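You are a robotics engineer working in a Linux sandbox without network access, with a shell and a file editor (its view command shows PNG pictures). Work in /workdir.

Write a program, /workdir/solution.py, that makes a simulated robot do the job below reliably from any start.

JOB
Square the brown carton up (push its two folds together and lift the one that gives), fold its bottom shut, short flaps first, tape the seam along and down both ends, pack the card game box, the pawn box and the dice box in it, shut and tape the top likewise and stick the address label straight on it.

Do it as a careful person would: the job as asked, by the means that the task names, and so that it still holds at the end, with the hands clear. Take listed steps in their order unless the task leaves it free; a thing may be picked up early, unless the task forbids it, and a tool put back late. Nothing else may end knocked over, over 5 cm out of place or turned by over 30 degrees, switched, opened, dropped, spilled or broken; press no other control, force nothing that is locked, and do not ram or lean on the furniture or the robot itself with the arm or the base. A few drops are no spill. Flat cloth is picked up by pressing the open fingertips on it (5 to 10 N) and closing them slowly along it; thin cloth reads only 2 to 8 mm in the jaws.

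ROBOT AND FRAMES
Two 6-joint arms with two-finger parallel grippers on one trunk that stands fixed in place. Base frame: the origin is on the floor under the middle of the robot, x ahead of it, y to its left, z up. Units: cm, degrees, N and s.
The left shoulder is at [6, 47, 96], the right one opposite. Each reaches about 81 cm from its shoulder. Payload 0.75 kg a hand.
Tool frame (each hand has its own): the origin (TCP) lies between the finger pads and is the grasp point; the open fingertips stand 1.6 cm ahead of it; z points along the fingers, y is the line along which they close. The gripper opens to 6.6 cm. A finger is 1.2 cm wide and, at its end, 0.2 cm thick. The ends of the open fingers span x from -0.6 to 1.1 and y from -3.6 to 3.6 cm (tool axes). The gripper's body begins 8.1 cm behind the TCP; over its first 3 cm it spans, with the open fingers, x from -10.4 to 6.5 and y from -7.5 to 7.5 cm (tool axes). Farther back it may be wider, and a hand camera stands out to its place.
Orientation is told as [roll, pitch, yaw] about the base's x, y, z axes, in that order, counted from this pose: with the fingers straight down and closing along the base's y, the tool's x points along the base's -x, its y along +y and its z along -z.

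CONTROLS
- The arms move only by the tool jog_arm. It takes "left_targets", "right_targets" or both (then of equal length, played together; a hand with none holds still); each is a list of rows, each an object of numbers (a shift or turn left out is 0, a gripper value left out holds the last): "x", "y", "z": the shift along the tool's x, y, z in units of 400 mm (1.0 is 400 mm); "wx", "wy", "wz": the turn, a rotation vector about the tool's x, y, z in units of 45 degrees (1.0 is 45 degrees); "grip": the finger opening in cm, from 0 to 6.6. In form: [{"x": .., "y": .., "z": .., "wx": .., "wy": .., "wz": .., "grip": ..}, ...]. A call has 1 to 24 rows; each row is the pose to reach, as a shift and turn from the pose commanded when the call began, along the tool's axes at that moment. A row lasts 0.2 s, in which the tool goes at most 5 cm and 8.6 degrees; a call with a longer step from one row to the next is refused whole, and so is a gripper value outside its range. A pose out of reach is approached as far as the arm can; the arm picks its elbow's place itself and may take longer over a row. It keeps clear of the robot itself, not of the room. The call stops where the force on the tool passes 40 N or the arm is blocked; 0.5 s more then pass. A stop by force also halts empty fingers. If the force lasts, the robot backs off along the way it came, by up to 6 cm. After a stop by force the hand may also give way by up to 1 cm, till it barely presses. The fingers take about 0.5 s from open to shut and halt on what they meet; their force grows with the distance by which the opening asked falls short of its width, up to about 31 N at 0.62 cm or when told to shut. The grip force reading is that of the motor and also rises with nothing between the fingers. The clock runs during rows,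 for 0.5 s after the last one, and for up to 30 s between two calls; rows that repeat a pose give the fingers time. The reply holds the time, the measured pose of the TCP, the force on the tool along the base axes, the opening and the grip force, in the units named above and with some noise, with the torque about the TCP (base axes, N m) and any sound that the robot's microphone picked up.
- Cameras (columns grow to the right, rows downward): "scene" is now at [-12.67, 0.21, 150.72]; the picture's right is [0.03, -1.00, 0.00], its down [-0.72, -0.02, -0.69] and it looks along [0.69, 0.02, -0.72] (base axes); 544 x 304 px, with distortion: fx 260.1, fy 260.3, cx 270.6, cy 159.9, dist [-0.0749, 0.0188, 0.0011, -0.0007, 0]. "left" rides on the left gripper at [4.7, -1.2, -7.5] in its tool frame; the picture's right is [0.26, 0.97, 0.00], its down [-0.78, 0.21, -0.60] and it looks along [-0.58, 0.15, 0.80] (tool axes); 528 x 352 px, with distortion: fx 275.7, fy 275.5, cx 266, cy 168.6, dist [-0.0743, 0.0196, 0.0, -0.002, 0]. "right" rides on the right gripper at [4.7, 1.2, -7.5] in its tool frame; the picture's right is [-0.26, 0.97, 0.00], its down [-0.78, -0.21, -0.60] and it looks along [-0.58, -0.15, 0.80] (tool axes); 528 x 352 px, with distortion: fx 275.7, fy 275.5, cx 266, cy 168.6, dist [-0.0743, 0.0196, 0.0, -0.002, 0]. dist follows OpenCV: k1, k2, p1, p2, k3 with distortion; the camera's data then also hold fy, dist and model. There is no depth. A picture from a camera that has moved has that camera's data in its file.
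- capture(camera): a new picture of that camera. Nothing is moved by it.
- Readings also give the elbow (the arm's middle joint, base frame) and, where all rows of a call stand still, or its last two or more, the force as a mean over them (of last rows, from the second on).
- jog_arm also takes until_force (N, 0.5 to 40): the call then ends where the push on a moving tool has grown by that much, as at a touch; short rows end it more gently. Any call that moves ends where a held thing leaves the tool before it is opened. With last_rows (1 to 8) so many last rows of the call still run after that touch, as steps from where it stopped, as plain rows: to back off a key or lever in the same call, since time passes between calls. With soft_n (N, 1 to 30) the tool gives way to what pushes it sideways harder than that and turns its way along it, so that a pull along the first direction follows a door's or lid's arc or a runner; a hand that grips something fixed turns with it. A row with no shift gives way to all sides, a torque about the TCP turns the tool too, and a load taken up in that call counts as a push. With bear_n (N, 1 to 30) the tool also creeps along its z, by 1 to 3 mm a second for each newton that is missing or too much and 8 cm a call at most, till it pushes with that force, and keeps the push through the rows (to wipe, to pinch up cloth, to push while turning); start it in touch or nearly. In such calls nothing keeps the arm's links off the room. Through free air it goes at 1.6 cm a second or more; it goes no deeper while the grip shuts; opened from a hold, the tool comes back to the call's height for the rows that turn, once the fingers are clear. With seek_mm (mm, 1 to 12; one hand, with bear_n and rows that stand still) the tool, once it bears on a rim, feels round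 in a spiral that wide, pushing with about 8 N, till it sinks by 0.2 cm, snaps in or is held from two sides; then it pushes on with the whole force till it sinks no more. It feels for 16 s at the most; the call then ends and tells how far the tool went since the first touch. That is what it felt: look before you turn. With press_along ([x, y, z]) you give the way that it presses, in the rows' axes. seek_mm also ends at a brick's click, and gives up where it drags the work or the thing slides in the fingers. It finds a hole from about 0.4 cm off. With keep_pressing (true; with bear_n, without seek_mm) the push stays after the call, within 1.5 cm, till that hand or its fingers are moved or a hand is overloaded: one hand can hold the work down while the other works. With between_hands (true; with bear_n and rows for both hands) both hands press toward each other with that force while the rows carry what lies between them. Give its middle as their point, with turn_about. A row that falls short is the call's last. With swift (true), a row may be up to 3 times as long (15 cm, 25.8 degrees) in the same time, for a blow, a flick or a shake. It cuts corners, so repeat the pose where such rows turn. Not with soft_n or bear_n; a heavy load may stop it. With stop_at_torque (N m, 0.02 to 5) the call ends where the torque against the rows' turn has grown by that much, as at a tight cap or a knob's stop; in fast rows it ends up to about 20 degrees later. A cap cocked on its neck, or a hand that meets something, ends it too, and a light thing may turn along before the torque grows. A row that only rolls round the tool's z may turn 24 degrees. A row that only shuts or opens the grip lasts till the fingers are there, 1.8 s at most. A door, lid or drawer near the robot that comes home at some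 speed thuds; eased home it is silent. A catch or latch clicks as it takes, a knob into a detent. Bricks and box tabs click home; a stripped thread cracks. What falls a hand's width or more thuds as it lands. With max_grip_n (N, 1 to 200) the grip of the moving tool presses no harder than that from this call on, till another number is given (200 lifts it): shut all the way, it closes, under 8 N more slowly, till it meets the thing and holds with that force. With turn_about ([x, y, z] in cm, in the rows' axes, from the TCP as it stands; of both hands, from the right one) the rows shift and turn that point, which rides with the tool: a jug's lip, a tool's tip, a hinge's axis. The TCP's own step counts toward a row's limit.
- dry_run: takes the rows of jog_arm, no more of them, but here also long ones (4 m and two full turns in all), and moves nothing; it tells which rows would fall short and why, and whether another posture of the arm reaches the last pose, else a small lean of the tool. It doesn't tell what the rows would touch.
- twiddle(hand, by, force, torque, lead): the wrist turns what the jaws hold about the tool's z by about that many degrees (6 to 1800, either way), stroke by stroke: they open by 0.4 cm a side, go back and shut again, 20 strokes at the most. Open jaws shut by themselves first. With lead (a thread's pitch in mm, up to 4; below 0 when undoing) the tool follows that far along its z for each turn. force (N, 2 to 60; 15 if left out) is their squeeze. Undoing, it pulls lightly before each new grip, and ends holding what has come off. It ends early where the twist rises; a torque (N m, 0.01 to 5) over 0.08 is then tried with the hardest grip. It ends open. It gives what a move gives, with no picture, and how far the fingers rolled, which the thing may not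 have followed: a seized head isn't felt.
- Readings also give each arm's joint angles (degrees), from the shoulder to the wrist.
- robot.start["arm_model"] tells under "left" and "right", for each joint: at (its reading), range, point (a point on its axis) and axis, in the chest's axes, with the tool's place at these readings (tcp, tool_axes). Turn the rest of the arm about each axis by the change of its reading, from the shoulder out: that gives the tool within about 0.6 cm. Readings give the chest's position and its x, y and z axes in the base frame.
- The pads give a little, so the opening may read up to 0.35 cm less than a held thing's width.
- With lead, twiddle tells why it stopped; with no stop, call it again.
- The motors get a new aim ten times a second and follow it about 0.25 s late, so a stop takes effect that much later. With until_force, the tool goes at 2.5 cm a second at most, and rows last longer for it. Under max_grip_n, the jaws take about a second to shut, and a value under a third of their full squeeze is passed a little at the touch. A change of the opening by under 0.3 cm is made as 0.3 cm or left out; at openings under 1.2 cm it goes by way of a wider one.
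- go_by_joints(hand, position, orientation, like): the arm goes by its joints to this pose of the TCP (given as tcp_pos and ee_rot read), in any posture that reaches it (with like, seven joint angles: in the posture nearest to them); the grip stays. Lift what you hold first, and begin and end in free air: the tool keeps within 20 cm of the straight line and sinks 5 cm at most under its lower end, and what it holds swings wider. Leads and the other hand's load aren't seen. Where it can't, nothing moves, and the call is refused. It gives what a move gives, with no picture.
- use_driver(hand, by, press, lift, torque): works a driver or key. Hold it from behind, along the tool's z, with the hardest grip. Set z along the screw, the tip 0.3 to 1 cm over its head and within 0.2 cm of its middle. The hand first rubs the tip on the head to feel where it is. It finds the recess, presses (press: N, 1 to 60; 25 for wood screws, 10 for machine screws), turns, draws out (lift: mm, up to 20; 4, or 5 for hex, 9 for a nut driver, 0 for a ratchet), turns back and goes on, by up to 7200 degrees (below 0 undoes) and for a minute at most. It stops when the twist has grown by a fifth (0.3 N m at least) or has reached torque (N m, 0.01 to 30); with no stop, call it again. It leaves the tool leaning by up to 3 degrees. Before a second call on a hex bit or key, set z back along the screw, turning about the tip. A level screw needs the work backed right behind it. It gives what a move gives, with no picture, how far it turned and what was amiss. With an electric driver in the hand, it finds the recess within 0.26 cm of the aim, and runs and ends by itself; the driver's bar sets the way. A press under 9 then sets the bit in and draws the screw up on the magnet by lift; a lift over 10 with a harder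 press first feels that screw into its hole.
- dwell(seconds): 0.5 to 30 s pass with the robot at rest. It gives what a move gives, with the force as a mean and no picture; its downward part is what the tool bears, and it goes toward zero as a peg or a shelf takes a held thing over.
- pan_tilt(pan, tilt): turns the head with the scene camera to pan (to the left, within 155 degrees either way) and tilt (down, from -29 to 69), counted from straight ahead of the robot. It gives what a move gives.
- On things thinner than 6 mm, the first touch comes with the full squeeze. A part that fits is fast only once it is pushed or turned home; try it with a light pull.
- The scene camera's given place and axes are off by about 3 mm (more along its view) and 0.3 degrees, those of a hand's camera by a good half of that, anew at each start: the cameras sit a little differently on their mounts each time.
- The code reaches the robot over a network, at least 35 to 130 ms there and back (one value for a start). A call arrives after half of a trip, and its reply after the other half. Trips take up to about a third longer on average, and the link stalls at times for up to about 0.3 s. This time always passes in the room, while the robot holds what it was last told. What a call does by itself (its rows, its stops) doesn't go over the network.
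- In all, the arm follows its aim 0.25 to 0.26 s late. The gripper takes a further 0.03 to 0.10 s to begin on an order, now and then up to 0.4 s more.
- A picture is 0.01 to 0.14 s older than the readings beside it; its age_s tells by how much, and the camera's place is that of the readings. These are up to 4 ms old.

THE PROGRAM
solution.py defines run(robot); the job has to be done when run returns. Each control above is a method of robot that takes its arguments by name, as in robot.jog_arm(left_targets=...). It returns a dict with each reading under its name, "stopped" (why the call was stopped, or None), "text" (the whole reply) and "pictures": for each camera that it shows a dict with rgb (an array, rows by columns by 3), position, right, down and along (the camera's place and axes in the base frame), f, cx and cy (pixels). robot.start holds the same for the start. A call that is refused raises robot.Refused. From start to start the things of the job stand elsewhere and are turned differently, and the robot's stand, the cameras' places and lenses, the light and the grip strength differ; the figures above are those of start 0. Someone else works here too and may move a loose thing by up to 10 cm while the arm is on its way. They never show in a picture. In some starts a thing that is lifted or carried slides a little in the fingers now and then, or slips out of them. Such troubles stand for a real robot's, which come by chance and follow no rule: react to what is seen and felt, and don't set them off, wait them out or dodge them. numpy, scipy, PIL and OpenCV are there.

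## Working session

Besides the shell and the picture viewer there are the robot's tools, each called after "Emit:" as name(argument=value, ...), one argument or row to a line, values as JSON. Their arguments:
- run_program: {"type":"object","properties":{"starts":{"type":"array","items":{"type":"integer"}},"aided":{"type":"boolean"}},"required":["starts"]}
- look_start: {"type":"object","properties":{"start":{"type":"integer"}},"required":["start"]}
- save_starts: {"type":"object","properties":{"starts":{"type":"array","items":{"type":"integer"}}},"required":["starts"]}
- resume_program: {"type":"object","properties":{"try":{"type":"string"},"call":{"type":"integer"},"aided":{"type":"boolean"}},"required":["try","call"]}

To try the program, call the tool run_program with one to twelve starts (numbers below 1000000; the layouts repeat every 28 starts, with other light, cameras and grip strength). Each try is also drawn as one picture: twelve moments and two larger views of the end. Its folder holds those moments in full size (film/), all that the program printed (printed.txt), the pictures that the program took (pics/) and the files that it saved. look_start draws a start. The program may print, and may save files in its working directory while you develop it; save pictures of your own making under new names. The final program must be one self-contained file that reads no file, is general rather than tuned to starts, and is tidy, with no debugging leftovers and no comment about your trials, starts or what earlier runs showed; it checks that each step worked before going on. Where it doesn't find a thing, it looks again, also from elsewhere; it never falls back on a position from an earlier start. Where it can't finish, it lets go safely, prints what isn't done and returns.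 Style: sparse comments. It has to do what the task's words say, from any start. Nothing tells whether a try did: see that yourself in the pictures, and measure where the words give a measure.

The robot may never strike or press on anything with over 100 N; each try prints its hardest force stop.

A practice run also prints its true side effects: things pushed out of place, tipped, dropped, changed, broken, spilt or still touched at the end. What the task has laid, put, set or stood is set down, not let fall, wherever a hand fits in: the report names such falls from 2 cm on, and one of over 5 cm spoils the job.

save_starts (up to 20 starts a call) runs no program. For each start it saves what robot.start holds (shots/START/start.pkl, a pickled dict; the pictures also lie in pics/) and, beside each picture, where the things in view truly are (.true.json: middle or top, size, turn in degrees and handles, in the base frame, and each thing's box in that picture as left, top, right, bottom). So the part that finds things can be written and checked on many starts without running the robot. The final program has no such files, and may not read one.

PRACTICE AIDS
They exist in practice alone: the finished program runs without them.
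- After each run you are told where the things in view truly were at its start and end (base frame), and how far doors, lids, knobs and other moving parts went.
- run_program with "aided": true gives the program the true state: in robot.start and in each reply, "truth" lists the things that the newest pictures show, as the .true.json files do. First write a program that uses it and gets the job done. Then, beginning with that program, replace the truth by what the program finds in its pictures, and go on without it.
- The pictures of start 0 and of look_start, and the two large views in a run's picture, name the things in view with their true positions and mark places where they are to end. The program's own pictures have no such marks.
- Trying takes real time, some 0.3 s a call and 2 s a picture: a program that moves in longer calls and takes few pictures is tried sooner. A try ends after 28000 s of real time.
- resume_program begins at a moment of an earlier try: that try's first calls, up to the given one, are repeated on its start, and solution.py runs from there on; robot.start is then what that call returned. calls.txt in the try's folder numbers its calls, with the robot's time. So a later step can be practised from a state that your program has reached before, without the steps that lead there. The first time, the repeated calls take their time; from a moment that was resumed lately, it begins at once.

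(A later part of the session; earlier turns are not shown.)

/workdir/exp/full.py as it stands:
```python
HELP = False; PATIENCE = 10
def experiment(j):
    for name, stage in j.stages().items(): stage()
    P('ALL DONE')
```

View /workdir/tmp/m.png

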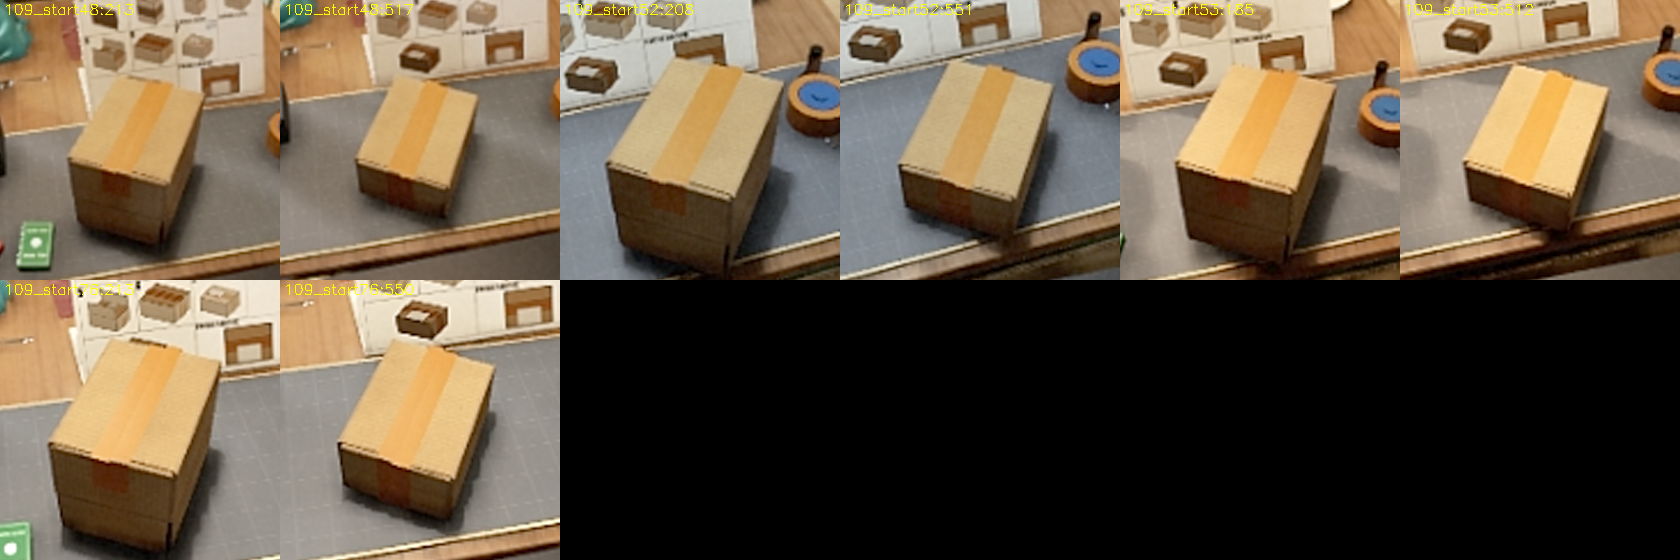

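```bash
cd /workdir && ./mk exp/full.py && ./dryall 1 6 12 15 21 24 26 27 | grep -v "^1[0-9][0-9] right\|finger finger fold_long" | cut -c1-70; cat final; ./final && python3 flakes.py; wc solution.py; grep -n "#" solution.py | cut -c1-160; awk 'length>125' solution.py | wc -l; cp -r src old/src_111
```

```text
== 1 shift 6 lean (0, 20) gun (0, 0) gun (0, 0) gun (0, 0) gun (0, 0) 
== 6 shift 12.8 lean (0, 0) gun (0, 0) gun (0, 0) gun (0, 0) gun (0, 0
== 12 shift 15.21 lean (15, 0) gun (0, 3) gun (0, 3) gun (0, 3) gun (0
220 right tape gun 1.1 cam insist flip carry
== 15 shift 15.44 lean (0, 0) gun (0, 0) gun (0, 0) gun (0, 0) gun (0,
220 right tape gun 1.1 cam insist flip carry
== 21 shift 6 lean (15, 20) gun (0, 0) gun (0, 0) gun (0, 0) gun (0, 0
== 24 shift 16.02 lean (0, 0) gun (0, 0) gun (0, 0) gun (0, 0) gun (0,
220 right tape gun 1.1 cam insist flip carry
== 26 shift 6 lean (0, 30) gun (0, 0) gun (0, 0) gun (0, 0) gun (0, 0)
== 27 shift 18.2 lean (0, 0) gun (0, 0) gun (0, 0) gun (0, 0) gun (0, 
220 right tape gun 1.1 cam insist flip carry
#!/bin/bash
# builds the self-contained solution
cd /workdir; cat src/[1-8]*.py | grep -v '#dev$' > solution.py; python3 -m py_compile solution.py; wc -l solution.py; cp solution.py old/final_$(date +%d_%H%M).py
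2098 solution.py
unused ['__matmul__']
attributes only stored []
  2098  12717 104260 solution.py
208:# Degrees by which a joint trails: by friction alone, and per kg m of load by friction and by giving way.
212:STIFFNESS = vec(1.05, 4.6, 4.0, 0.6, 1.1, 0.18)  # N m per degree
214:# Joint offsets, then the camera's turn and shift on its mount, then the shift of the arm's foot.
216:# Corners of the gripper's rail, of the housing opposite its camera, and of that camera.
488:            # A pad that comes off the card also counts as a thing lost, so the opening decides.
755:        # Overexposed card looks yellow.
762:    # Deep shade and the glare on glossy things tell little.
939:# The gun's frame: the origin in the roller, x from the handle to the roller, y toward the roll.
1062:# For each rigid thing: how high its frame lies over the board, and its corners in that frame.
1155:            # Wood is brown too, so beside the mat only what has changed counts.
1171:            # Its stiff free end counts as thick, so that it cannot pass between the points that stand for a finger.
1188:            # Unlike a patch of sun, the label has the black front of its feeder under it.
1365:# For each box: how high over the board it is let go in the carton, and how far the hand is rolled there.
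1368:# The angles through which a short flap is folded, each with the push that it takes inward and downward.
1387:    missed_at = np.inf  # where a box lay when the fingers failed to get around it
1555:            # A flap that is folded already is pressed down first, or the other would push the carton away.
1615:            # A hand that falls behind has to catch up, or it would push the carton away.
1627:        # One finger stays on the left flap while the other comes down on the right one.
0
```

Emit:
run_program(
  starts=[300,301,302,303,304,305,306,307,308,309,310,311],
)

```text
start 300: the program ran to its end; ended at 981 s after 552 calls; force stops 0; side effects: none; picture: runs/111_start300/film.png
truly, at the start (base frame, cm): brown carton middle [42.4, -11.9, 76.1], turned -91.0 degrees; card game box middle [33.2, 4.9, 77.0], turned 79.0 degrees; brown carton inside top [38.0, -11.8, 84.2], turned -91.0 degrees; pawn box middle [44.9, 19.5, 77.4], turned 17.0 degrees; dice box middle [33.2, 13.9, 76.9], turned -122.0 degrees; address label middle [54.0, 15.3, 83.4], turned -91.0 degrees; brown carton front bottom flap middle [33.3, -11.7, 76.1], turned to 0.0 degrees (shut 90.0, open 0.0); brown carton left bottom flap middle [33.7, -8.7, 76.7], turned to 0.0 degrees (shut 90.0, open 0.0); brown carton back bottom flap middle [33.0, -27.7, 77.0], turned to 0.0 degrees (shut 90.0, open 0.0); brown carton left wall middle [42.5, -8.9, 76.7], turned to 2.0 degrees (shut 90.0, open 0.0); brown carton back wall middle [42.1, -27.9, 77.0], turned to 178.0 degrees (shut 90.0, open 0.0); packing board middle [44.3, -20.0, 75.4], turned -91.0 degrees; brown carton front top flap middle [51.6, -12.1, 76.1], turned to 0.0 degrees (shut 90.0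, open 0.0); brown carton left top flap middle [51.2, -9.1, 76.7], turned to 0.0 degrees (shut 90.0, open 0.0); brown carton back top flap middle [51.2, -28.1, 77.0], turned to 0.0 degrees (shut 90.0, open 0.0); label feeder middle [56.6, 15.3, 79.6], turned -91.0 degrees
truly, at the end (base frame, cm): brown carton middle [37.7, -19.7, 81.1], turned 146.0 degrees; address label middle [44.7, -9.6, 86.4], turned -123.0 degrees; blue tape gun middle [44.2, -51.8, 78.8], turned 6.0 degrees
truly, parts that move: brown carton front bottom flap turns from 90 (shut) to 0 (open) degrees: 0 at the start, 0 to 90.4 on the way, 90.1 at the end; brown carton left bottom flap turns from 90 (shut) to 0 (open) degrees: 0 at the start, 0 to 159.3 on the way, 89.8 at the end; brown carton back bottom flap turns from 90 (shut) to 0 (open) degrees: 0 at the start, -2.3 to 90.5 on the way, 90.1 at the end; brown carton left wall turns from 90 (shut) to 0 (open) degrees: 2 at the start, 2 to 135 on the way, 92.1 at the end; brown carton back wall turns from 90 (shut) to 0 (open) degrees: 178 at the start, 45 to 178 on the way, 87.9 at the end; brown carton front top flap turns from 90 (shut) to 0 (open) degrees: 0 at the start, -4 to 90.5 on the way, 90.3 at the end; brown carton left top flap turns from 90 (shut) to 0 (open) degrees: 0 at the start, 0 to 159.5 on the way, 96.8 at the end; brown carton back top flap turns from 90 (shut) to 0 (open) degrees: 0 at the start, -2.4 to 90.5 on the way, 90.5 at the end
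The carton is packed, taped and labelled.

start 301: the program ran to its end; ended at 139 s after 58 calls; force stops 0; side effects: none; picture: runs/111_start301/film.png
truly, at the start (base frame, cm): brown carton middle [45.2, -17.6, 76.1], turned -91.0 degrees; card game box middle [33.6, -0.2, 77.0], turned -147.0 degrees; brown carton inside top [40.8, -17.5, 84.2], turned -91.0 degrees; pawn box middle [47.5, 6.5, 77.4], turned -8.0 degrees; dice box middle [31.3, 9.9, 76.9], turned -162.0 degrees; address label middle [56.7, 9.7, 83.4], turned -91.0 degrees; brown carton left bottom flap middle [36.5, -14.4, 76.7], turned to 0.0 degrees (shut 90.0, open 0.0); brown carton front bottom flap middle [36.1, -17.4, 76.1], turned to 0.0 degrees (shut 90.0, open 0.0); brown carton left wall middle [45.3, -14.6, 76.7], turned to 2.0 degrees (shut 90.0, open 0.0); brown carton back bottom flap middle [35.8, -33.4, 77.0], turned to 0.0 degrees (shut 90.0, open 0.0); packing board middle [47.1, -25.6, 75.4], turned -91.0 degrees; brown carton back wall middle [44.9, -33.5, 77.0], turned to 178.0 degrees (shut 90.0, open 0.0); brown carton left top flap middle [54.0, -14.7, 76.7], turned to 0.0 degrees (shut 90.0, open 0.0); brown carton front top flap middle [54.3, -17.7, 76.1], turned to 0.0 degrees (shut 90.0, open 0.0); brown carton back top flap middle [54.0, -33.7, 77.0], turned to 0.0 degrees (shut 90.0, open 0.0); label feeder middle [59.3, 9.7, 79.6], turned -91.0 degrees
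truly, at the end (base frame, cm): brown carton middle [48.1, -10.2, 76.1], turned -95.0 degrees; card game box middle [32.0, 4.9, 77.0], turned -156.0 degrees; brown carton inside top [43.7, -9.8, 84.2], turned -95.0 degrees; pawn box middle [49.4, 9.6, 77.4], turned -23.0 degrees; dice box middle [30.8, 12.5, 76.9], turned -155.0 degrees; address label middle [56.7, 9.7, 83.4], turned -91.0 degrees; blue tape gun middle [45.9, -57.2, 78.8], turned 9.0 degrees; brown carton right bottom flap middle [37.6, -28.3, 76.4], turned to 0.0 degrees (shut 90.0, open 0.0); brown carton back bottom flap middle [37.5, -25.3, 77.0], turned to 0.0 degrees (shut 90.0, open 0.0)
truly, parts that move: brown carton left bottom flap turns from 90 (shut) to 0 (open) degrees: 0 at the start, -0.1 to 0.1 on the way, 0 at the end; brown carton front bottom flap turns from 90 (shut) to 0 (open) degrees: 0 at the start, 0 to 0.3 on the way, 0.2 at the end; brown carton left wall turns from 90 (shut) to 0 (open) degrees: 2 at the start, 2 to 2 on the way, 2 at the end; brown carton back bottom flap turns from 90 (shut) to 0 (open) degrees: 0 at the start, 0 to 0 on the way, 0 at the end; brown carton back wall turns from 90 (shut) to 0 (open) degrees: 178 at the start, 178 to 178 on the way, 178 at the end; brown carton left top flap turns from 90 (shut) to 0 (open) degrees: 0 at the start, 0 to 0 on the way, 0 at the end; brown carton front top flap turns from 90 (shut) to 0 (open) degrees: 0 at the start, 0 to 0 on the way, 0 at the end; brown carton back top flap turns from 90 (shut) to 0 (open) degrees: 0 at the start, 0 to 0 on the way, -0 at the end
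the fold slipped off the fingers; trying again
the fold slipped off the fingers; trying again
the fold slipped off the fingers; trying again
Stopped: the fold slipped off the fingers. Not done: squaring the carton up, shutting and taping its bottom, turning it over, packing the card game box, packing the pawn box, packing the dice box, shutting and taping its top, sticking the label on.

start 302: the program ran to its end; ended at 1034 s after 578 calls; force stops 0; side effects: none; picture: runs/111_start302/film.png
truly, at the start (base frame, cm): card game box middle [35.1, -1.1, 77.0], turned -75.0 degrees; brown carton inside top [40.8, -20.3, 84.2], turned -95.0 degrees; pawn box middle [49.9, 12.8, 77.4], turned -98.0 degrees; dice box middle [36.8, 7.5, 76.9], turned -173.0 degrees; address label middle [58.8, 5.6, 83.4], turned -95.0 degrees; brown carton back wall middle [43.8, -36.7, 77.0], turned to 178.0 degrees (shut 90.0, open 0.0); brown carton back bottom flap middle [34.7, -35.8, 77.0], turned to 0.0 degrees (shut 90.0, open 0.0); packing board middle [46.5, -28.9, 75.4], turned -95.0 degrees; brown carton back top flap middle [52.9, -37.5, 77.0], turned to 0.0 degrees (shut 90.0, open 0.0); brown carton front bottom flap middle [36.2, -19.9, 76.1], turned to 0.0 degrees (shut 90.0, open 0.0); brown carton left wall middle [45.5, -17.7, 76.7], turned to 2.0 degrees (shut 90.0, open 0.0); brown carton left bottom flap middle [36.8, -16.9, 76.7], turned to 0.0 degrees (shut 90.0, open 0.0); brown carton front top flap middle [54.3, -21.6, 76.1], turned to 0.0 degrees (shut 90.0, open 0.0); brown carton left top flap middle [54.2, -18.6, 76.7], turned to 0.0 degrees (shut 90.0, open 0.0); blue tape gun middle [43.0, -60.3, 78.8], turned 5.0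 degrees; carton leaflet middle [76.3, -37.0, 88.3], turned -96.0 degrees
truly, at the end (base frame, cm): brown carton middle [38.2, -20.3, 81.1], turned 147.0 degrees; address label middle [44.8, -10.4, 86.4], turned -123.0 degrees; blue tape gun middle [42.8, -59.8, 78.8], turned 7.0 degrees
truly, parts that move: brown carton back wall turns from 90 (shut) to 0 (open) degrees: 178 at the start, 45 to 178 on the way, 87.9 at the end; brown carton back bottom flap turns from 90 (shut) to 0 (open) degrees: 0 at the start, -2.6 to 90.4 on the way, 90.1 at the end; brown carton back top flap turns from 90 (shut) to 0 (open) degrees: 0 at the start, -2.3 to 90.4 on the way, 90.4 at the end; brown carton front bottom flap turns from 90 (shut) to 0 (open) degrees: 0 at the start, 0 to 90.4 on the way, 90.1 at the end; brown carton left wall turns from 90 (shut) to 0 (open) degrees: 2 at the start, 2 to 135 on the way, 92.1 at the end; brown carton left bottom flap turns from 90 (shut) to 0 (open) degrees: 0 at the start, 0 to 157 on the way, 89.8 at the end; brown carton front top flap turns from 90 (shut) to 0 (open) degrees: 0 at the start, -4.6 to 90.4 on the way, 90.3 at the end; brown carton left top flap turns from 90 (shut) to 0 (open) degrees: 0 at the start, 0 to 157.4 on the way, 93.8 at the end
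the tape gun slipped out of the fingers; trying again
The carton is packed, taped and labelled.

start 303: the program ran to its end; ended at 946 s after 543 calls; force stops 0; side effects: none; picture: runs/111_start303/film.png
truly, at the start (base frame, cm): brown carton middle [45.1, -18.6, 76.1], turned -94.0 degrees; card game box middle [34.5, -2.3, 77.0], turned 79.0 degrees; brown carton inside top [40.7, -18.3, 84.2], turned -94.0 degrees; pawn box middle [44.4, -0.3, 77.4], turned -12.0 degrees; dice box middle [33.1, 14.9, 76.9], turned -70.0 degrees; address label middle [57.9, 8.2, 83.4], turned -94.0 degrees; brown carton left bottom flap middle [36.6, -15.0, 76.7], turned to 0.0 degrees (shut 90.0, open 0.0); brown carton front bottom flap middle [36.0, -18.0, 76.1], turned to 0.0 degrees (shut 90.0, open 0.0); brown carton back bottom flap middle [35.0, -33.9, 77.0], turned to 0.0 degrees (shut 90.0, open 0.0); brown carton left wall middle [45.3, -15.5, 76.7], turned to 2.0 degrees (shut 90.0, open 0.0); brown carton back wall middle [44.1, -34.5, 77.0], turned to 178.0 degrees (shut 90.0, open 0.0); label feeder middle [60.5, 8.0, 79.6], turned -94.0 degrees; packing board middle [46.6, -26.7, 75.4], turned -94.0 degrees; brown carton left top flap middle [54.1, -16.1, 76.7], turned to 0.0 degrees (shut 90.0, open 0.0); brown carton front top flap middle [54.3, -19.1, 76.1], turned to 0.0 degrees (shut 90.0, open 0.0); brown carton back top flap middle [53.2, -35.1, 77.0], turned to 0.0 degrees (shut 90.0, open 0.0)
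truly, at the end (base frame, cm): brown carton middle [38.5, -19.9, 81.1], turned 145.0 degrees; address label middle [45.8, -10.1, 86.4], turned -124.0 degrees; blue tape gun middle [45.4, -58.1, 78.8], turned 9.0 degrees
truly, parts that move: brown carton left bottom flap turns from 90 (shut) to 0 (open) degrees: 0 at the start, 0 to 157.5 on the way, 89.8 at the end; brown carton front bottom flap turns from 90 (shut) to 0 (open) degrees: 0 at the start, 0 to 90.4 on the way, 90 at the end; brown carton back bottom flap turns from 90 (shut) to 0 (open) degrees: 0 at the start, -2.4 to 90.4 on the way, 90 at the end; brown carton left wall turns from 90 (shut) to 0 (open) degrees: 2 at the start, 2 to 135 on the way, 92 at the end; brown carton back wall turns from 90 (shut) to 0 (open) degrees: 178 at the start, 45 to 178 on the way, 88 at the end; brown carton left top flap turns from 90 (shut) to 0 (open) degrees: 0 at the start, 0 to 157.3 on the way, 95.5 at the end; brown carton front top flap turns from 90 (shut) to 0 (open) degrees: 0 at the start, -5.5 to 90.5 on the way, 90.3 at the end; brown carton back top flap turns from 90 (shut) to 0 (open) degrees: 0 at the start, -1.6 to 90.5 on the way, 90.4 at the end
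The carton is packed, taped and labelled.

start 304: the program ran to its end; ended at 1014 s after 580 calls; force stops 0; side effects: none; picture: runs/111_start304/film.png
truly, at the start (base frame, cm): brown carton middle [45.1, -1.0, 76.1], turned -85.0 degrees; card game box middle [32.4, 18.8, 77.0], turned 33.0 degrees; brown carton inside top [40.7, -1.4, 84.2], turned -85.0 degrees; pawn box middle [41.2, 29.6, 77.4], turned 29.0 degrees; dice box middle [31.0, 30.4, 76.9], turned -106.0 degrees; address label middle [53.7, 27.4, 83.4], turned -85.0 degrees; brown carton left bottom flap middle [36.1, 1.3, 76.7], turned to 0.0 degrees (shut 90.0, open 0.0); brown carton front bottom flap middle [36.0, -1.8, 76.1], turned to 0.0 degrees (shut 90.0, open 0.0); brown carton back bottom flap middle [37.4, -17.7, 77.0], turned to 0.0 degrees (shut 90.0, open 0.0); brown carton left wall middle [44.9, 2.0, 76.7], turned to 2.0 degrees (shut 90.0, open 0.0); packing board middle [47.8, -8.8, 75.4], turned -85.0 degrees; brown carton back wall middle [46.5, -16.9, 77.0], turned to 178.0 degrees (shut 90.0, open 0.0); label feeder middle [56.3, 27.6, 79.6], turned -85.0 degrees; brown carton left top flap middle [53.6, 2.8, 76.7], turned to 0.0 degrees (shut 90.0, open 0.0); brown carton front top flap middle [54.2, -0.2, 76.1], turned to 0.0 degrees (shut 90.0, open 0.0); brown carton back top flap middle [55.6, -16.1, 77.0], turned to 0.0 degrees (shut 90.0, open 0.0)
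truly, at the end (base frame, cm): brown carton middle [37.6, -19.7, 81.1], turned 145.0 degrees; address label middle [44.5, -9.9, 86.4], turned -125.0 degrees; blue tape gun middle [50.7, -40.4, 78.8], turned 16.0 degrees
truly, parts that move: brown carton left bottom flap turns from 90 (shut) to 0 (open) degrees: 0 at the start, 0 to 158.1 on the way, 89.7 at the end; brown carton front bottom flap turns from 90 (shut) to 0 (open) degrees: 0 at the start, 0 to 90.4 on the way, 90 at the end; brown carton back bottom flap turns from 90 (shut) to 0 (open) degrees: 0 at the start, -2.5 to 90.4 on the way, 90 at the end; brown carton left wall turns from 90 (shut) to 0 (open) degrees: 2 at the start, 2 to 135 on the way, 92.1 at the end; brown carton back wall turns from 90 (shut) to 0 (open) degrees: 178 at the start, 45 to 178 on the way, 87.9 at the end; brown carton left top flap turns from 90 (shut) to 0 (open) degrees: 0 at the start, 0 to 155 on the way, 94 at the end; brown carton front top flap turns from 90 (shut) to 0 (open) degrees: 0 at the start, -4.4 to 90.4 on the way, 90.3 at the end; brown carton back top flap turns from 90 (shut) to 0 (open) degrees: 0 at the start, -2.2 to 90.4 on the way, 90.4 at the end
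The carton is packed, taped and labelled.

start 305: the program ran to its end; ended at 1042 s after 613 calls; force stops 0; side effects: none; picture: runs/111_start305/film.png
truly, at the start (base frame, cm): brown carton middle [46.3, -4.4, 76.1], turned -88.0 degrees; card game box middle [36.4, 12.5, 77.0], turned -21.0 degrees; brown carton inside top [41.9, -4.6, 84.2], turned -88.0 degrees; pawn box middle [45.1, 30.1, 77.4], turned 59.0 degrees; dice box middle [36.0, 29.0, 76.9], turned -60.0 degrees; address label middle [56.3, 23.4, 83.4], turned -88.0 degrees; brown carton front bottom flap middle [37.2, -4.7, 76.1], turned to 0.0 degrees (shut 90.0, open 0.0); brown carton left bottom flap middle [37.5, -1.7, 76.7], turned to 0.0 degrees (shut 90.0, open 0.0); brown carton back bottom flap middle [37.7, -20.7, 77.0], turned to 0.0 degrees (shut 90.0, open 0.0); brown carton left wall middle [46.2, -1.4, 76.7], turned to 2.0 degrees (shut 90.0, open 0.0); brown carton back wall middle [46.9, -20.4, 77.0], turned to 178.0 degrees (shut 90.0, open 0.0); packing board middle [48.6, -12.4, 75.4], turned -88.0 degrees; brown carton left top flap middle [54.9, -1.1, 76.7], turned to 0.0 degrees (shut 90.0, open 0.0); brown carton front top flap middle [55.4, -4.1, 76.1], turned to 0.0 degrees (shut 90.0, open 0.0); brown carton back top flap middle [56.0, -20.1, 77.0], turned to 0.0 degrees (shut 90.0, open 0.0); label feeder middle [58.9, 23.5, 79.6], turned -88.0 degrees
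truly, at the end (base frame, cm): brown carton middle [37.5, -18.9, 81.1], turned 147.0 degrees; address label middle [44.4, -8.9, 86.4], turned -122.0 degrees; blue tape gun middle [50.0, -43.8, 78.8], turned 11.0 degrees
truly, parts that move: brown carton front bottom flap turns from 90 (shut) to 0 (open) degrees: 0 at the start, 0 to 90.3 on the way, 90 at the end; brown carton left bottom flap turns from 90 (shut) to 0 (open) degrees: 0 at the start, 0 to 156.1 on the way, 89.8 at the end; brown carton back bottom flap turns from 90 (shut) to 0 (open) degrees: 0 at the start, -2.3 to 90.4 on the way, 90 at the end; brown carton left wall turns from 90 (shut) to 0 (open) degrees: 2 at the start, 2 to 135 on the way, 92.1 at the end; brown carton back wall turns from 90 (shut) to 0 (open) degrees: 178 at the start, 45 to 178 on the way, 87.9 at the end; brown carton left top flap turns from 90 (shut) to 0 (open) degrees: 0 at the start, 0 to 154.2 on the way, 93.5 at the end; brown carton front top flap turns from 90 (shut) to 0 (open) degrees: 0 at the start, -4.6 to 90.4 on the way, 90.3 at the end; brown carton back top flap turns from 90 (shut) to 0 (open) degrees: 0 at the start, -1.5 to 90.4 on the way, 90.4 at the end
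the dice box has moved; trying again
The carton is packed, taped and labelled.

start 306: the program ran to its end; ended at 981 s after 582 calls; force stops 0; side effects: none; picture: runs/111_start306/film.png
truly, at the start (base frame, cm): brown carton middle [49.5, -18.4, 76.1], turned -95.0 degrees; card game box middle [41.7, 6.3, 77.0], turned -52.0 degrees; brown carton inside top [45.1, -18.0, 84.2], turned -95.0 degrees; pawn box middle [52.4, 4.1, 77.4], turned -69.0 degrees; dice box middle [41.6, 16.6, 76.9], turned 115.0 degrees; address label middle [62.8, 8.1, 83.4], turned -95.0 degrees; brown carton left bottom flap middle [41.1, -14.6, 76.7], turned to 0.0 degrees (shut 90.0, open 0.0); brown carton front bottom flap middle [40.4, -17.6, 76.1], turned to 0.0 degrees (shut 90.0, open 0.0); brown carton left wall middle [49.8, -15.4, 76.7], turned to 2.0 degrees (shut 90.0, open 0.0); brown carton back bottom flap middle [39.0, -33.5, 77.0], turned to 0.0 degrees (shut 90.0, open 0.0); packing board middle [50.8, -26.5, 75.4], turned -95.0 degrees; brown carton back wall middle [48.1, -34.3, 77.0], turned to 178.0 degrees (shut 90.0, open 0.0); brown carton left top flap middle [58.5, -16.1, 76.7], turned to 0.0 degrees (shut 90.0, open 0.0); brown carton front top flap middle [58.6, -19.2, 76.1], turned to 0.0 degrees (shut 90.0, open 0.0); brown carton back top flap middle [57.2, -35.1, 77.0], turned to 0.0 degrees (shut 90.0, open 0.0); label feeder middle [65.4, 7.9, 79.6], turned -95.0 degrees
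truly, at the end (base frame, cm): brown carton middle [39.6, -19.9, 81.1], turned 146.0 degrees; address label middle [46.7, -10.1, 86.4], turned -124.0 degrees; blue tape gun middle [49.9, -56.9, 78.8], turned 10.0 degrees
truly, parts that move: brown carton left bottom flap turns from 90 (shut) to 0 (open) degrees: 0 at the start, 0 to 160.2 on the way, 89.8 at the end; brown carton front bottom flap turns from 90 (shut) to 0 (open) degrees: 0 at the start, 0 to 90.5 on the way, 90 at the end; brown carton left wall turns from 90 (shut) to 0 (open) degrees: 2 at the start, 2 to 135 on the way, 92.1 at the end; brown carton back bottom flap turns from 90 (shut) to 0 (open) degrees: 0 at the start, -2.5 to 90.5 on the way, 90 at the end; brown carton back wall turns from 90 (shut) to 0 (open) degrees: 178 at the start, 45 to 178 on the way, 87.9 at the end; brown carton left top flap turns from 90 (shut) to 0 (open) degrees: 0 at the start, 0 to 155.3 on the way, 92.5 at the end; brown carton front top flap turns from 90 (shut) to 0 (open) degrees: 0 at the start, -4.5 to 90.5 on the way, 90.3 at the end; brown carton back top flap turns from 90 (shut) to 0 (open) degrees: 0 at the start, -2.3 to 90.4 on the way, 90.4 at the end
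the pawn box has moved; trying again
The carton is packed, taped and labelled.

start 307: the program ran to its end; ended at 1021 s after 566 calls; force stops 0; side effects: none; picture: runs/111_start307/film.png
truly, at the start (base frame, cm): brown carton middle [41.9, 3.0, 76.1], turned -86.0 degrees; card game box middle [28.7, 24.1, 77.0], turned 118.0 degrees; brown carton inside top [37.5, 2.6, 84.2], turned -86.0 degrees; pawn box middle [41.3, 19.4, 77.4], turned -79.0 degrees; dice box middle [27.8, 33.9, 76.9], turned -31.0 degrees; address label middle [49.8, 30.6, 83.4], turned -82.0 degrees; brown carton front bottom flap middle [32.8, 2.3, 76.1], turned to 0.0 degrees (shut 90.0, open 0.0); brown carton left bottom flap middle [33.0, 5.3, 76.7], turned to 0.0 degrees (shut 90.0, open 0.0); brown carton back bottom flap middle [34.0, -13.7, 77.0], turned to 0.0 degrees (shut 90.0, open 0.0); brown carton left wall middle [41.7, 6.0, 76.7], turned to 2.0 degrees (shut 90.0, open 0.0); brown carton back wall middle [43.1, -13.0, 77.0], turned to 178.0 degrees (shut 90.0, open 0.0); packing board middle [45.7, -5.8, 75.4], turned -82.0 degrees; label feeder middle [52.4, 31.0, 79.6], turned -82.0 degrees; brown carton front top flap middle [51.0, 3.7, 76.1], turned to 0.0 degrees (shut 90.0, open 0.0); brown carton left top flap middle [50.4, 6.6, 76.7], turned to 0.0 degrees (shut 90.0, open 0.0); brown carton back top flap middle [52.2, -12.3, 77.0], turned to 0.0 degrees (shut 90.0, open 0.0)
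truly, at the end (base frame, cm): brown carton middle [38.0, -20.2, 81.1], turned 144.0 degrees; address label middle [45.3, -10.5, 86.4], turned -125.0 degrees; blue tape gun middle [49.7, -36.7, 78.8], turned 24.0 degrees; brown carton front top flap middle [40.4, -16.9, 86.2], turned to 90.3 degrees (shut 90.0, open 0.0)
truly, parts that move: brown carton front bottom flap turns from 90 (shut) to 0 (open) degrees: 0 at the start, 0 to 90.4 on the way, 90 at the end; brown carton left bottom flap turns from 90 (shut) to 0 (open) degrees: 0 at the start, 0 to 156.9 on the way, 89.7 at the end; brown carton back bottom flap turns from 90 (shut) to 0 (open) degrees: 0 at the start, -2.5 to 90.3 on the way, 90 at the end; brown carton left wall turns from 90 (shut) to 0 (open) degrees: 2 at the start, 2 to 135 on the way, 92.1 at the end; brown carton back wall turns from 90 (shut) to 0 (open) degrees: 178 at the start, 45 to 178 on the way, 87.9 at the end; brown carton front top flap turns from 90 (shut) to 0 (open) degrees: 0 at the start, -3.9 to 90.4 on the way, 90.3 at the end; brown carton left top flap turns from 90 (shut) to 0 (open) degrees: 0 at the start, 0 to 156.5 on the way, 95 at the end; brown carton back top flap turns from 90 (shut) to 0 (open) degrees: 0 at the start, -2.4 to 90.4 on the way, 90.4 at the end
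The carton is packed, taped and labelled.

start 308: the program ran to its end; ended at 1001 s after 585 calls; force stops 0; side effects: none; picture: runs/111_start308/film.png
truly, at the start (base frame, cm): brown carton middle [46.4, -9.3, 76.1], turned -97.0 degrees; card game box middle [38.0, 9.3, 77.0], turned -94.0 degrees; brown carton inside top [42.0, -8.8, 84.2], turned -97.0 degrees; pawn box middle [53.7, 5.5, 77.4], turned -16.0 degrees; dice box middle [33.9, 17.3, 76.9], turned -115.0 degrees; address label middle [60.5, 16.8, 83.4], turned -97.0 degrees; brown carton back bottom flap middle [35.6, -24.2, 77.0], turned to 0.0 degrees (shut 90.0, open 0.0); brown carton front bottom flap middle [37.4, -8.3, 76.1], turned to 0.0 degrees (shut 90.0, open 0.0); brown carton left bottom flap middle [38.1, -5.3, 76.7], turned to 0.0 degrees (shut 90.0, open 0.0); brown carton back wall middle [44.6, -25.2, 77.0], turned to 178.0 degrees (shut 90.0, open 0.0); label feeder middle [63.1, 16.5, 79.6], turned -97.0 degrees; brown carton left wall middle [46.8, -6.3, 76.7], turned to 2.0 degrees (shut 90.0, open 0.0); packing board middle [47.5, -17.5, 75.4], turned -97.0 degrees; brown carton back top flap middle [53.7, -26.2, 77.0], turned to 0.0 degrees (shut 90.0, open 0.0); brown carton left top flap middle [55.5, -7.3, 76.7], turned to 0.0 degrees (shut 90.0, open 0.0); brown carton front top flap middle [55.5, -10.4, 76.1], turned to 0.0 degrees (shut 90.0, open 0.0)
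truly, at the end (base frame, cm): brown carton middle [37.3, -20.1, 81.1], turned 144.0 degrees; address label middle [44.6, -10.6, 86.4], turned -125.0 degrees; blue tape gun middle [44.7, -48.8, 78.8], turned 4.0 degrees; brown carton front top flap middle [39.7, -16.7, 86.2], turned to 90.3 degrees (shut 90.0, open 0.0)
truly, parts that move: brown carton back bottom flap turns from 90 (shut) to 0 (open) degrees: 0 at the start, -2.8 to 90.5 on the way, 90.1 at the end; brown carton front bottom flap turns from 90 (shut) to 0 (open) degrees: 0 at the start, -1.5 to 90.5 on the way, 90.1 at the end; brown carton left bottom flap turns from 90 (shut) to 0 (open) degrees: 0 at the start, 0 to 159.2 on the way, 89.8 at the end; brown carton back wall turns from 90 (shut) to 0 (open) degrees: 178 at the start, 45 to 178 on the way, 87.9 at the end; brown carton left wall turns from 90 (shut) to 0 (open) degrees: 2 at the start, 2 to 135 on the way, 92.1 at the end; brown carton back top flap turns from 90 (shut) to 0 (open) degrees: 0 at the start, -1.5 to 90.5 on the way, 90.4 at the end; brown carton left top flap turns from 90 (shut) to 0 (open) degrees: 0 at the start, 0 to 158.7 on the way, 96.3 at the end; brown carton front top flap turns from 90 (shut) to 0 (open) degrees: 0 at the start, -12.1 to 90.5 on the way, 90.3 at the end
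the card game box has moved; trying again
The carton is packed, taped and labelled.

start 309: the program ran to its end; ended at 943 s after 539 calls; force stops 0; side effects: none; picture: runs/111_start309/film.png
truly, at the start (base frame, cm): card game box middle [38.9, 5.6, 77.0], turned -77.0 degrees; brown carton inside top [44.1, -12.8, 84.2], turned -104.0 degrees; pawn box middle [52.5, 20.9, 77.4], turned 122.0 degrees; dice box middle [47.3, 14.3, 76.9], turned -101.0 degrees; address label middle [65.8, 10.1, 83.4], turned -104.0 degrees; brown carton left bottom flap middle [40.7, -8.8, 76.7], turned to 0.0 degrees (shut 90.0, open 0.0); brown carton front bottom flap middle [39.6, -11.6, 76.1], turned to 0.0 degrees (shut 90.0, open 0.0); brown carton back bottom flap middle [35.7, -27.1, 77.0], turned to 0.0 degrees (shut 90.0, open 0.0); brown carton left wall middle [49.2, -10.9, 76.7], turned to 2.0 degrees (shut 90.0, open 0.0); brown carton back wall middle [44.5, -29.4, 77.0], turned to 178.0 degrees (shut 90.0, open 0.0); packing board middle [48.4, -22.1, 75.4], turned -104.0 degrees; brown carton left top flap middle [57.7, -13.1, 76.7], turned to 0.0 degrees (shut 90.0, open 0.0); brown carton front top flap middle [57.3, -16.1, 76.1], turned to 0.0 degrees (shut 90.0, open 0.0)
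truly, at the end (base frame, cm): brown carton middle [37.7, -19.8, 81.1], turned 145.0 degrees; address label middle [44.8, -10.2, 86.4], turned -125.0 degrees; blue tape gun middle [41.3, -53.3, 78.8], turned -7.0 degrees; brown carton front top flap middle [40.1, -16.5, 86.2], turned to 90.3 degrees (shut 90.0, open 0.0)
truly, parts that move: brown carton left bottom flap turns from 90 (shut) to 0 (open) degrees: 0 at the start, 0 to 156.4 on the way, 89.8 at the end; brown carton front bottom flap turns from 90 (shut) to 0 (open) degrees: 0 at the start, -1.1 to 90.4 on the way, 90.1 at the end; brown carton back bottom flap turns from 90 (shut) to 0 (open) degrees: 0 at the start, -2.3 to 90.4 on the way, 90.1 at the end; brown carton left wall turns from 90 (shut) to 0 (open) degrees: 2 at the start, 2 to 135 on the way, 92.1 at the end; brown carton back wall turns from 90 (shut) to 0 (open) degrees: 178 at the start, 45 to 178 on the way, 87.9 at the end; brown carton left top flap turns from 90 (shut) to 0 (open) degrees: 0 at the start, 0 to 154.7 on the way, 93.9 at the end; brown carton front top flap turns from 90 (shut) to 0 (open) degrees: 0 at the start, -4.4 to 90.5 on the way, 90.3 at the end; brown carton back top flap turns from 90 (shut) to 0 (open) degrees: 0 at the start, -1.7 to 90.4 on the way, 90.4 at the end
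The carton is packed, taped and labelled.

start 310: the program ran to its end; ended at 1037 s after 578 calls; force stops 0; side effects: none; picture: runs/111_start310/film.png
truly, at the start (base frame, cm): brown carton middle [48.9, 2.4, 76.1], turned -75.0 degrees; card game box middle [34.2, 16.6, 77.0], turned -72.0 degrees; brown carton inside top [44.6, 1.2, 84.2], turned -75.0 degrees; pawn box middle [45.4, 19.5, 77.4], turned -72.0 degrees; dice box middle [30.3, 25.0, 76.9], turned 99.0 degrees; address label middle [52.4, 31.8, 83.4], turned -75.0 degrees; brown carton left bottom flap middle [39.7, 3.0, 76.7], turned to 0.0 degrees (shut 90.0, open 0.0); brown carton front bottom flap middle [40.1, 0.0, 76.1], turned to 0.0 degrees (shut 90.0, open 0.0); label feeder middle [55.0, 32.4, 79.6], turned -75.0 degrees; brown carton back bottom flap middle [44.2, -15.4, 77.0], turned to 0.0 degrees (shut 90.0, open 0.0); brown carton left wall middle [48.1, 5.3, 76.7], turned to 2.0 degrees (shut 90.0, open 0.0); packing board middle [52.9, -4.9, 75.4], turned -75.0 degrees; brown carton back wall middle [53.0, -13.1, 77.0], turned to 178.0 degrees (shut 90.0, open 0.0); brown carton left top flap middle [56.6, 7.5, 76.7], turned to 0.0 degrees (shut 90.0, open 0.0); brown carton front top flap middle [57.7, 4.7, 76.1], turned to 0.0 degrees (shut 90.0, open 0.0); brown carton back top flap middle [61.8, -10.7, 77.0], turned to 0.0 degrees (shut 90.0, open 0.0)
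truly, at the end (base frame, cm): brown carton middle [39.9, -19.3, 81.1], turned 148.0 degrees; address label middle [46.5, -9.3, 86.4], turned -122.0 degrees
truly, parts that move: brown carton left bottom flap turns from 90 (shut) to 0 (open) degrees: 0 at the start, 0 to 157 on the way, 89.8 at the end; brown carton front bottom flap turns from 90 (shut) to 0 (open) degrees: 0 at the start, 0 to 90.5 on the way, 90.1 at the end; brown carton back bottom flap turns from 90 (shut) to 0 (open) degrees: 0 at the start, -2.4 to 90.4 on the way, 90.1 at the end; brown carton left wall turns from 90 (shut) to 0 (open) degrees: 2 at the start, 2 to 135 on the way, 92.1 at the end; brown carton back wall turns from 90 (shut) to 0 (open) degrees: 178 at the start, 45 to 178 on the way, 87.9 at the end; brown carton left top flap turns from 90 (shut) to 0 (open) degrees: 0 at the start, 0 to 155.7 on the way, 93.5 at the end; brown carton front top flap turns from 90 (shut) to 0 (open) degrees: 0 at the start, -4.3 to 90.4 on the way, 90.3 at the end; brown carton back top flap turns from 90 (shut) to 0 (open) degrees: 0 at the start, -1.9 to 90.4 on the way, 90.4 at the end
The carton is packed, taped and labelled.

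start 311: the program ran to its end; ended at 979 s after 564 calls; force stops 0; side effects: none; picture: runs/111_start311/film.png
truly, at the start (base frame, cm): brown carton middle [45.7, -15.3, 76.1], turned -76.0 degrees; card game box middle [31.8, 3.7, 77.0], turned -12.0 degrees; brown carton inside top [41.4, -16.4, 84.2], turned -76.0 degrees; pawn box middle [50.6, 2.4, 77.4], turned -6.0 degrees; dice box middle [35.9, 21.2, 76.9], turned 96.0 degrees; address label middle [56.4, 15.9, 83.4], turned -85.0 degrees; brown carton left bottom flap middle [36.5, -14.5, 76.7], turned to 0.0 degrees (shut 90.0, open 0.0); brown carton front bottom flap middle [36.9, -17.5, 76.1], turned to 0.0 degrees (shut 90.0, open 0.0); label feeder middle [59.0, 16.1, 79.6], turned -85.0 degrees; brown carton left wall middle [45.0, -12.3, 76.7], turned to 2.0 degrees (shut 90.0, open 0.0); brown carton back bottom flap middle [40.8, -33.0, 77.0], turned to 0.0 degrees (shut 90.0, open 0.0); brown carton left top flap middle [53.4, -10.2, 76.7], turned to 0.0 degrees (shut 90.0, open 0.0); packing board middle [50.4, -20.2, 75.4], turned -85.0 degrees; brown carton back wall middle [49.7, -30.7, 77.0], turned to 178.0 degrees (shut 90.0, open 0.0); brown carton front top flap middle [54.6, -13.0, 76.1], turned to 0.0 degrees (shut 90.0, open 0.0); brown carton back top flap middle [58.5, -28.5, 77.0], turned to 0.0 degrees (shut 90.0, open 0.0)
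truly, at the end (base frame, cm): brown carton middle [38.0, -19.9, 81.2], turned 146.0 degrees; address label middle [45.1, -10.0, 86.4], turned -123.0 degrees; blue tape gun middle [52.5, -51.6, 78.8], turned 17.0 degrees; brown carton front top flap middle [40.2, -16.5, 86.2], turned to 90.3 degrees (shut 90.0, open 0.0)
truly, parts that move: brown carton left bottom flap turns from 90 (shut) to 0 (open) degrees: 0 at the start, 0 to 155.2 on the way, 89.7 at the end; brown carton front bottom flap turns from 90 (shut) to 0 (open) degrees: 0 at the start, 0 to 90.4 on the way, 90 at the end; brown carton left wall turns from 90 (shut) to 0 (open) degrees: 2 at the start, 2 to 135 on the way, 92 at the end; brown carton back bottom flap turns from 90 (shut) to 0 (open) degrees: 0 at the start, -2.5 to 90.4 on the way, 90 at the end; brown carton left top flap turns from 90 (shut) to 0 (open) degrees: 0 at the start, 0 to 156.6 on the way, 95.1 at the end; brown carton back wall turns from 90 (shut) to 0 (open) degrees: 178 at the start, 45 to 178 on the way, 87.9 at the end; brown carton front top flap turns from 90 (shut) to 0 (open) degrees: 0 at the start, -4.8 to 90.5 on the way, 90.3 at the end; brown carton back top flap turns from 90 (shut) to 0 (open) degrees: 0 at the start, -2.3 to 90.4 on the way, 90.4 at the end
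The carton is packed, taped and labelled.
```

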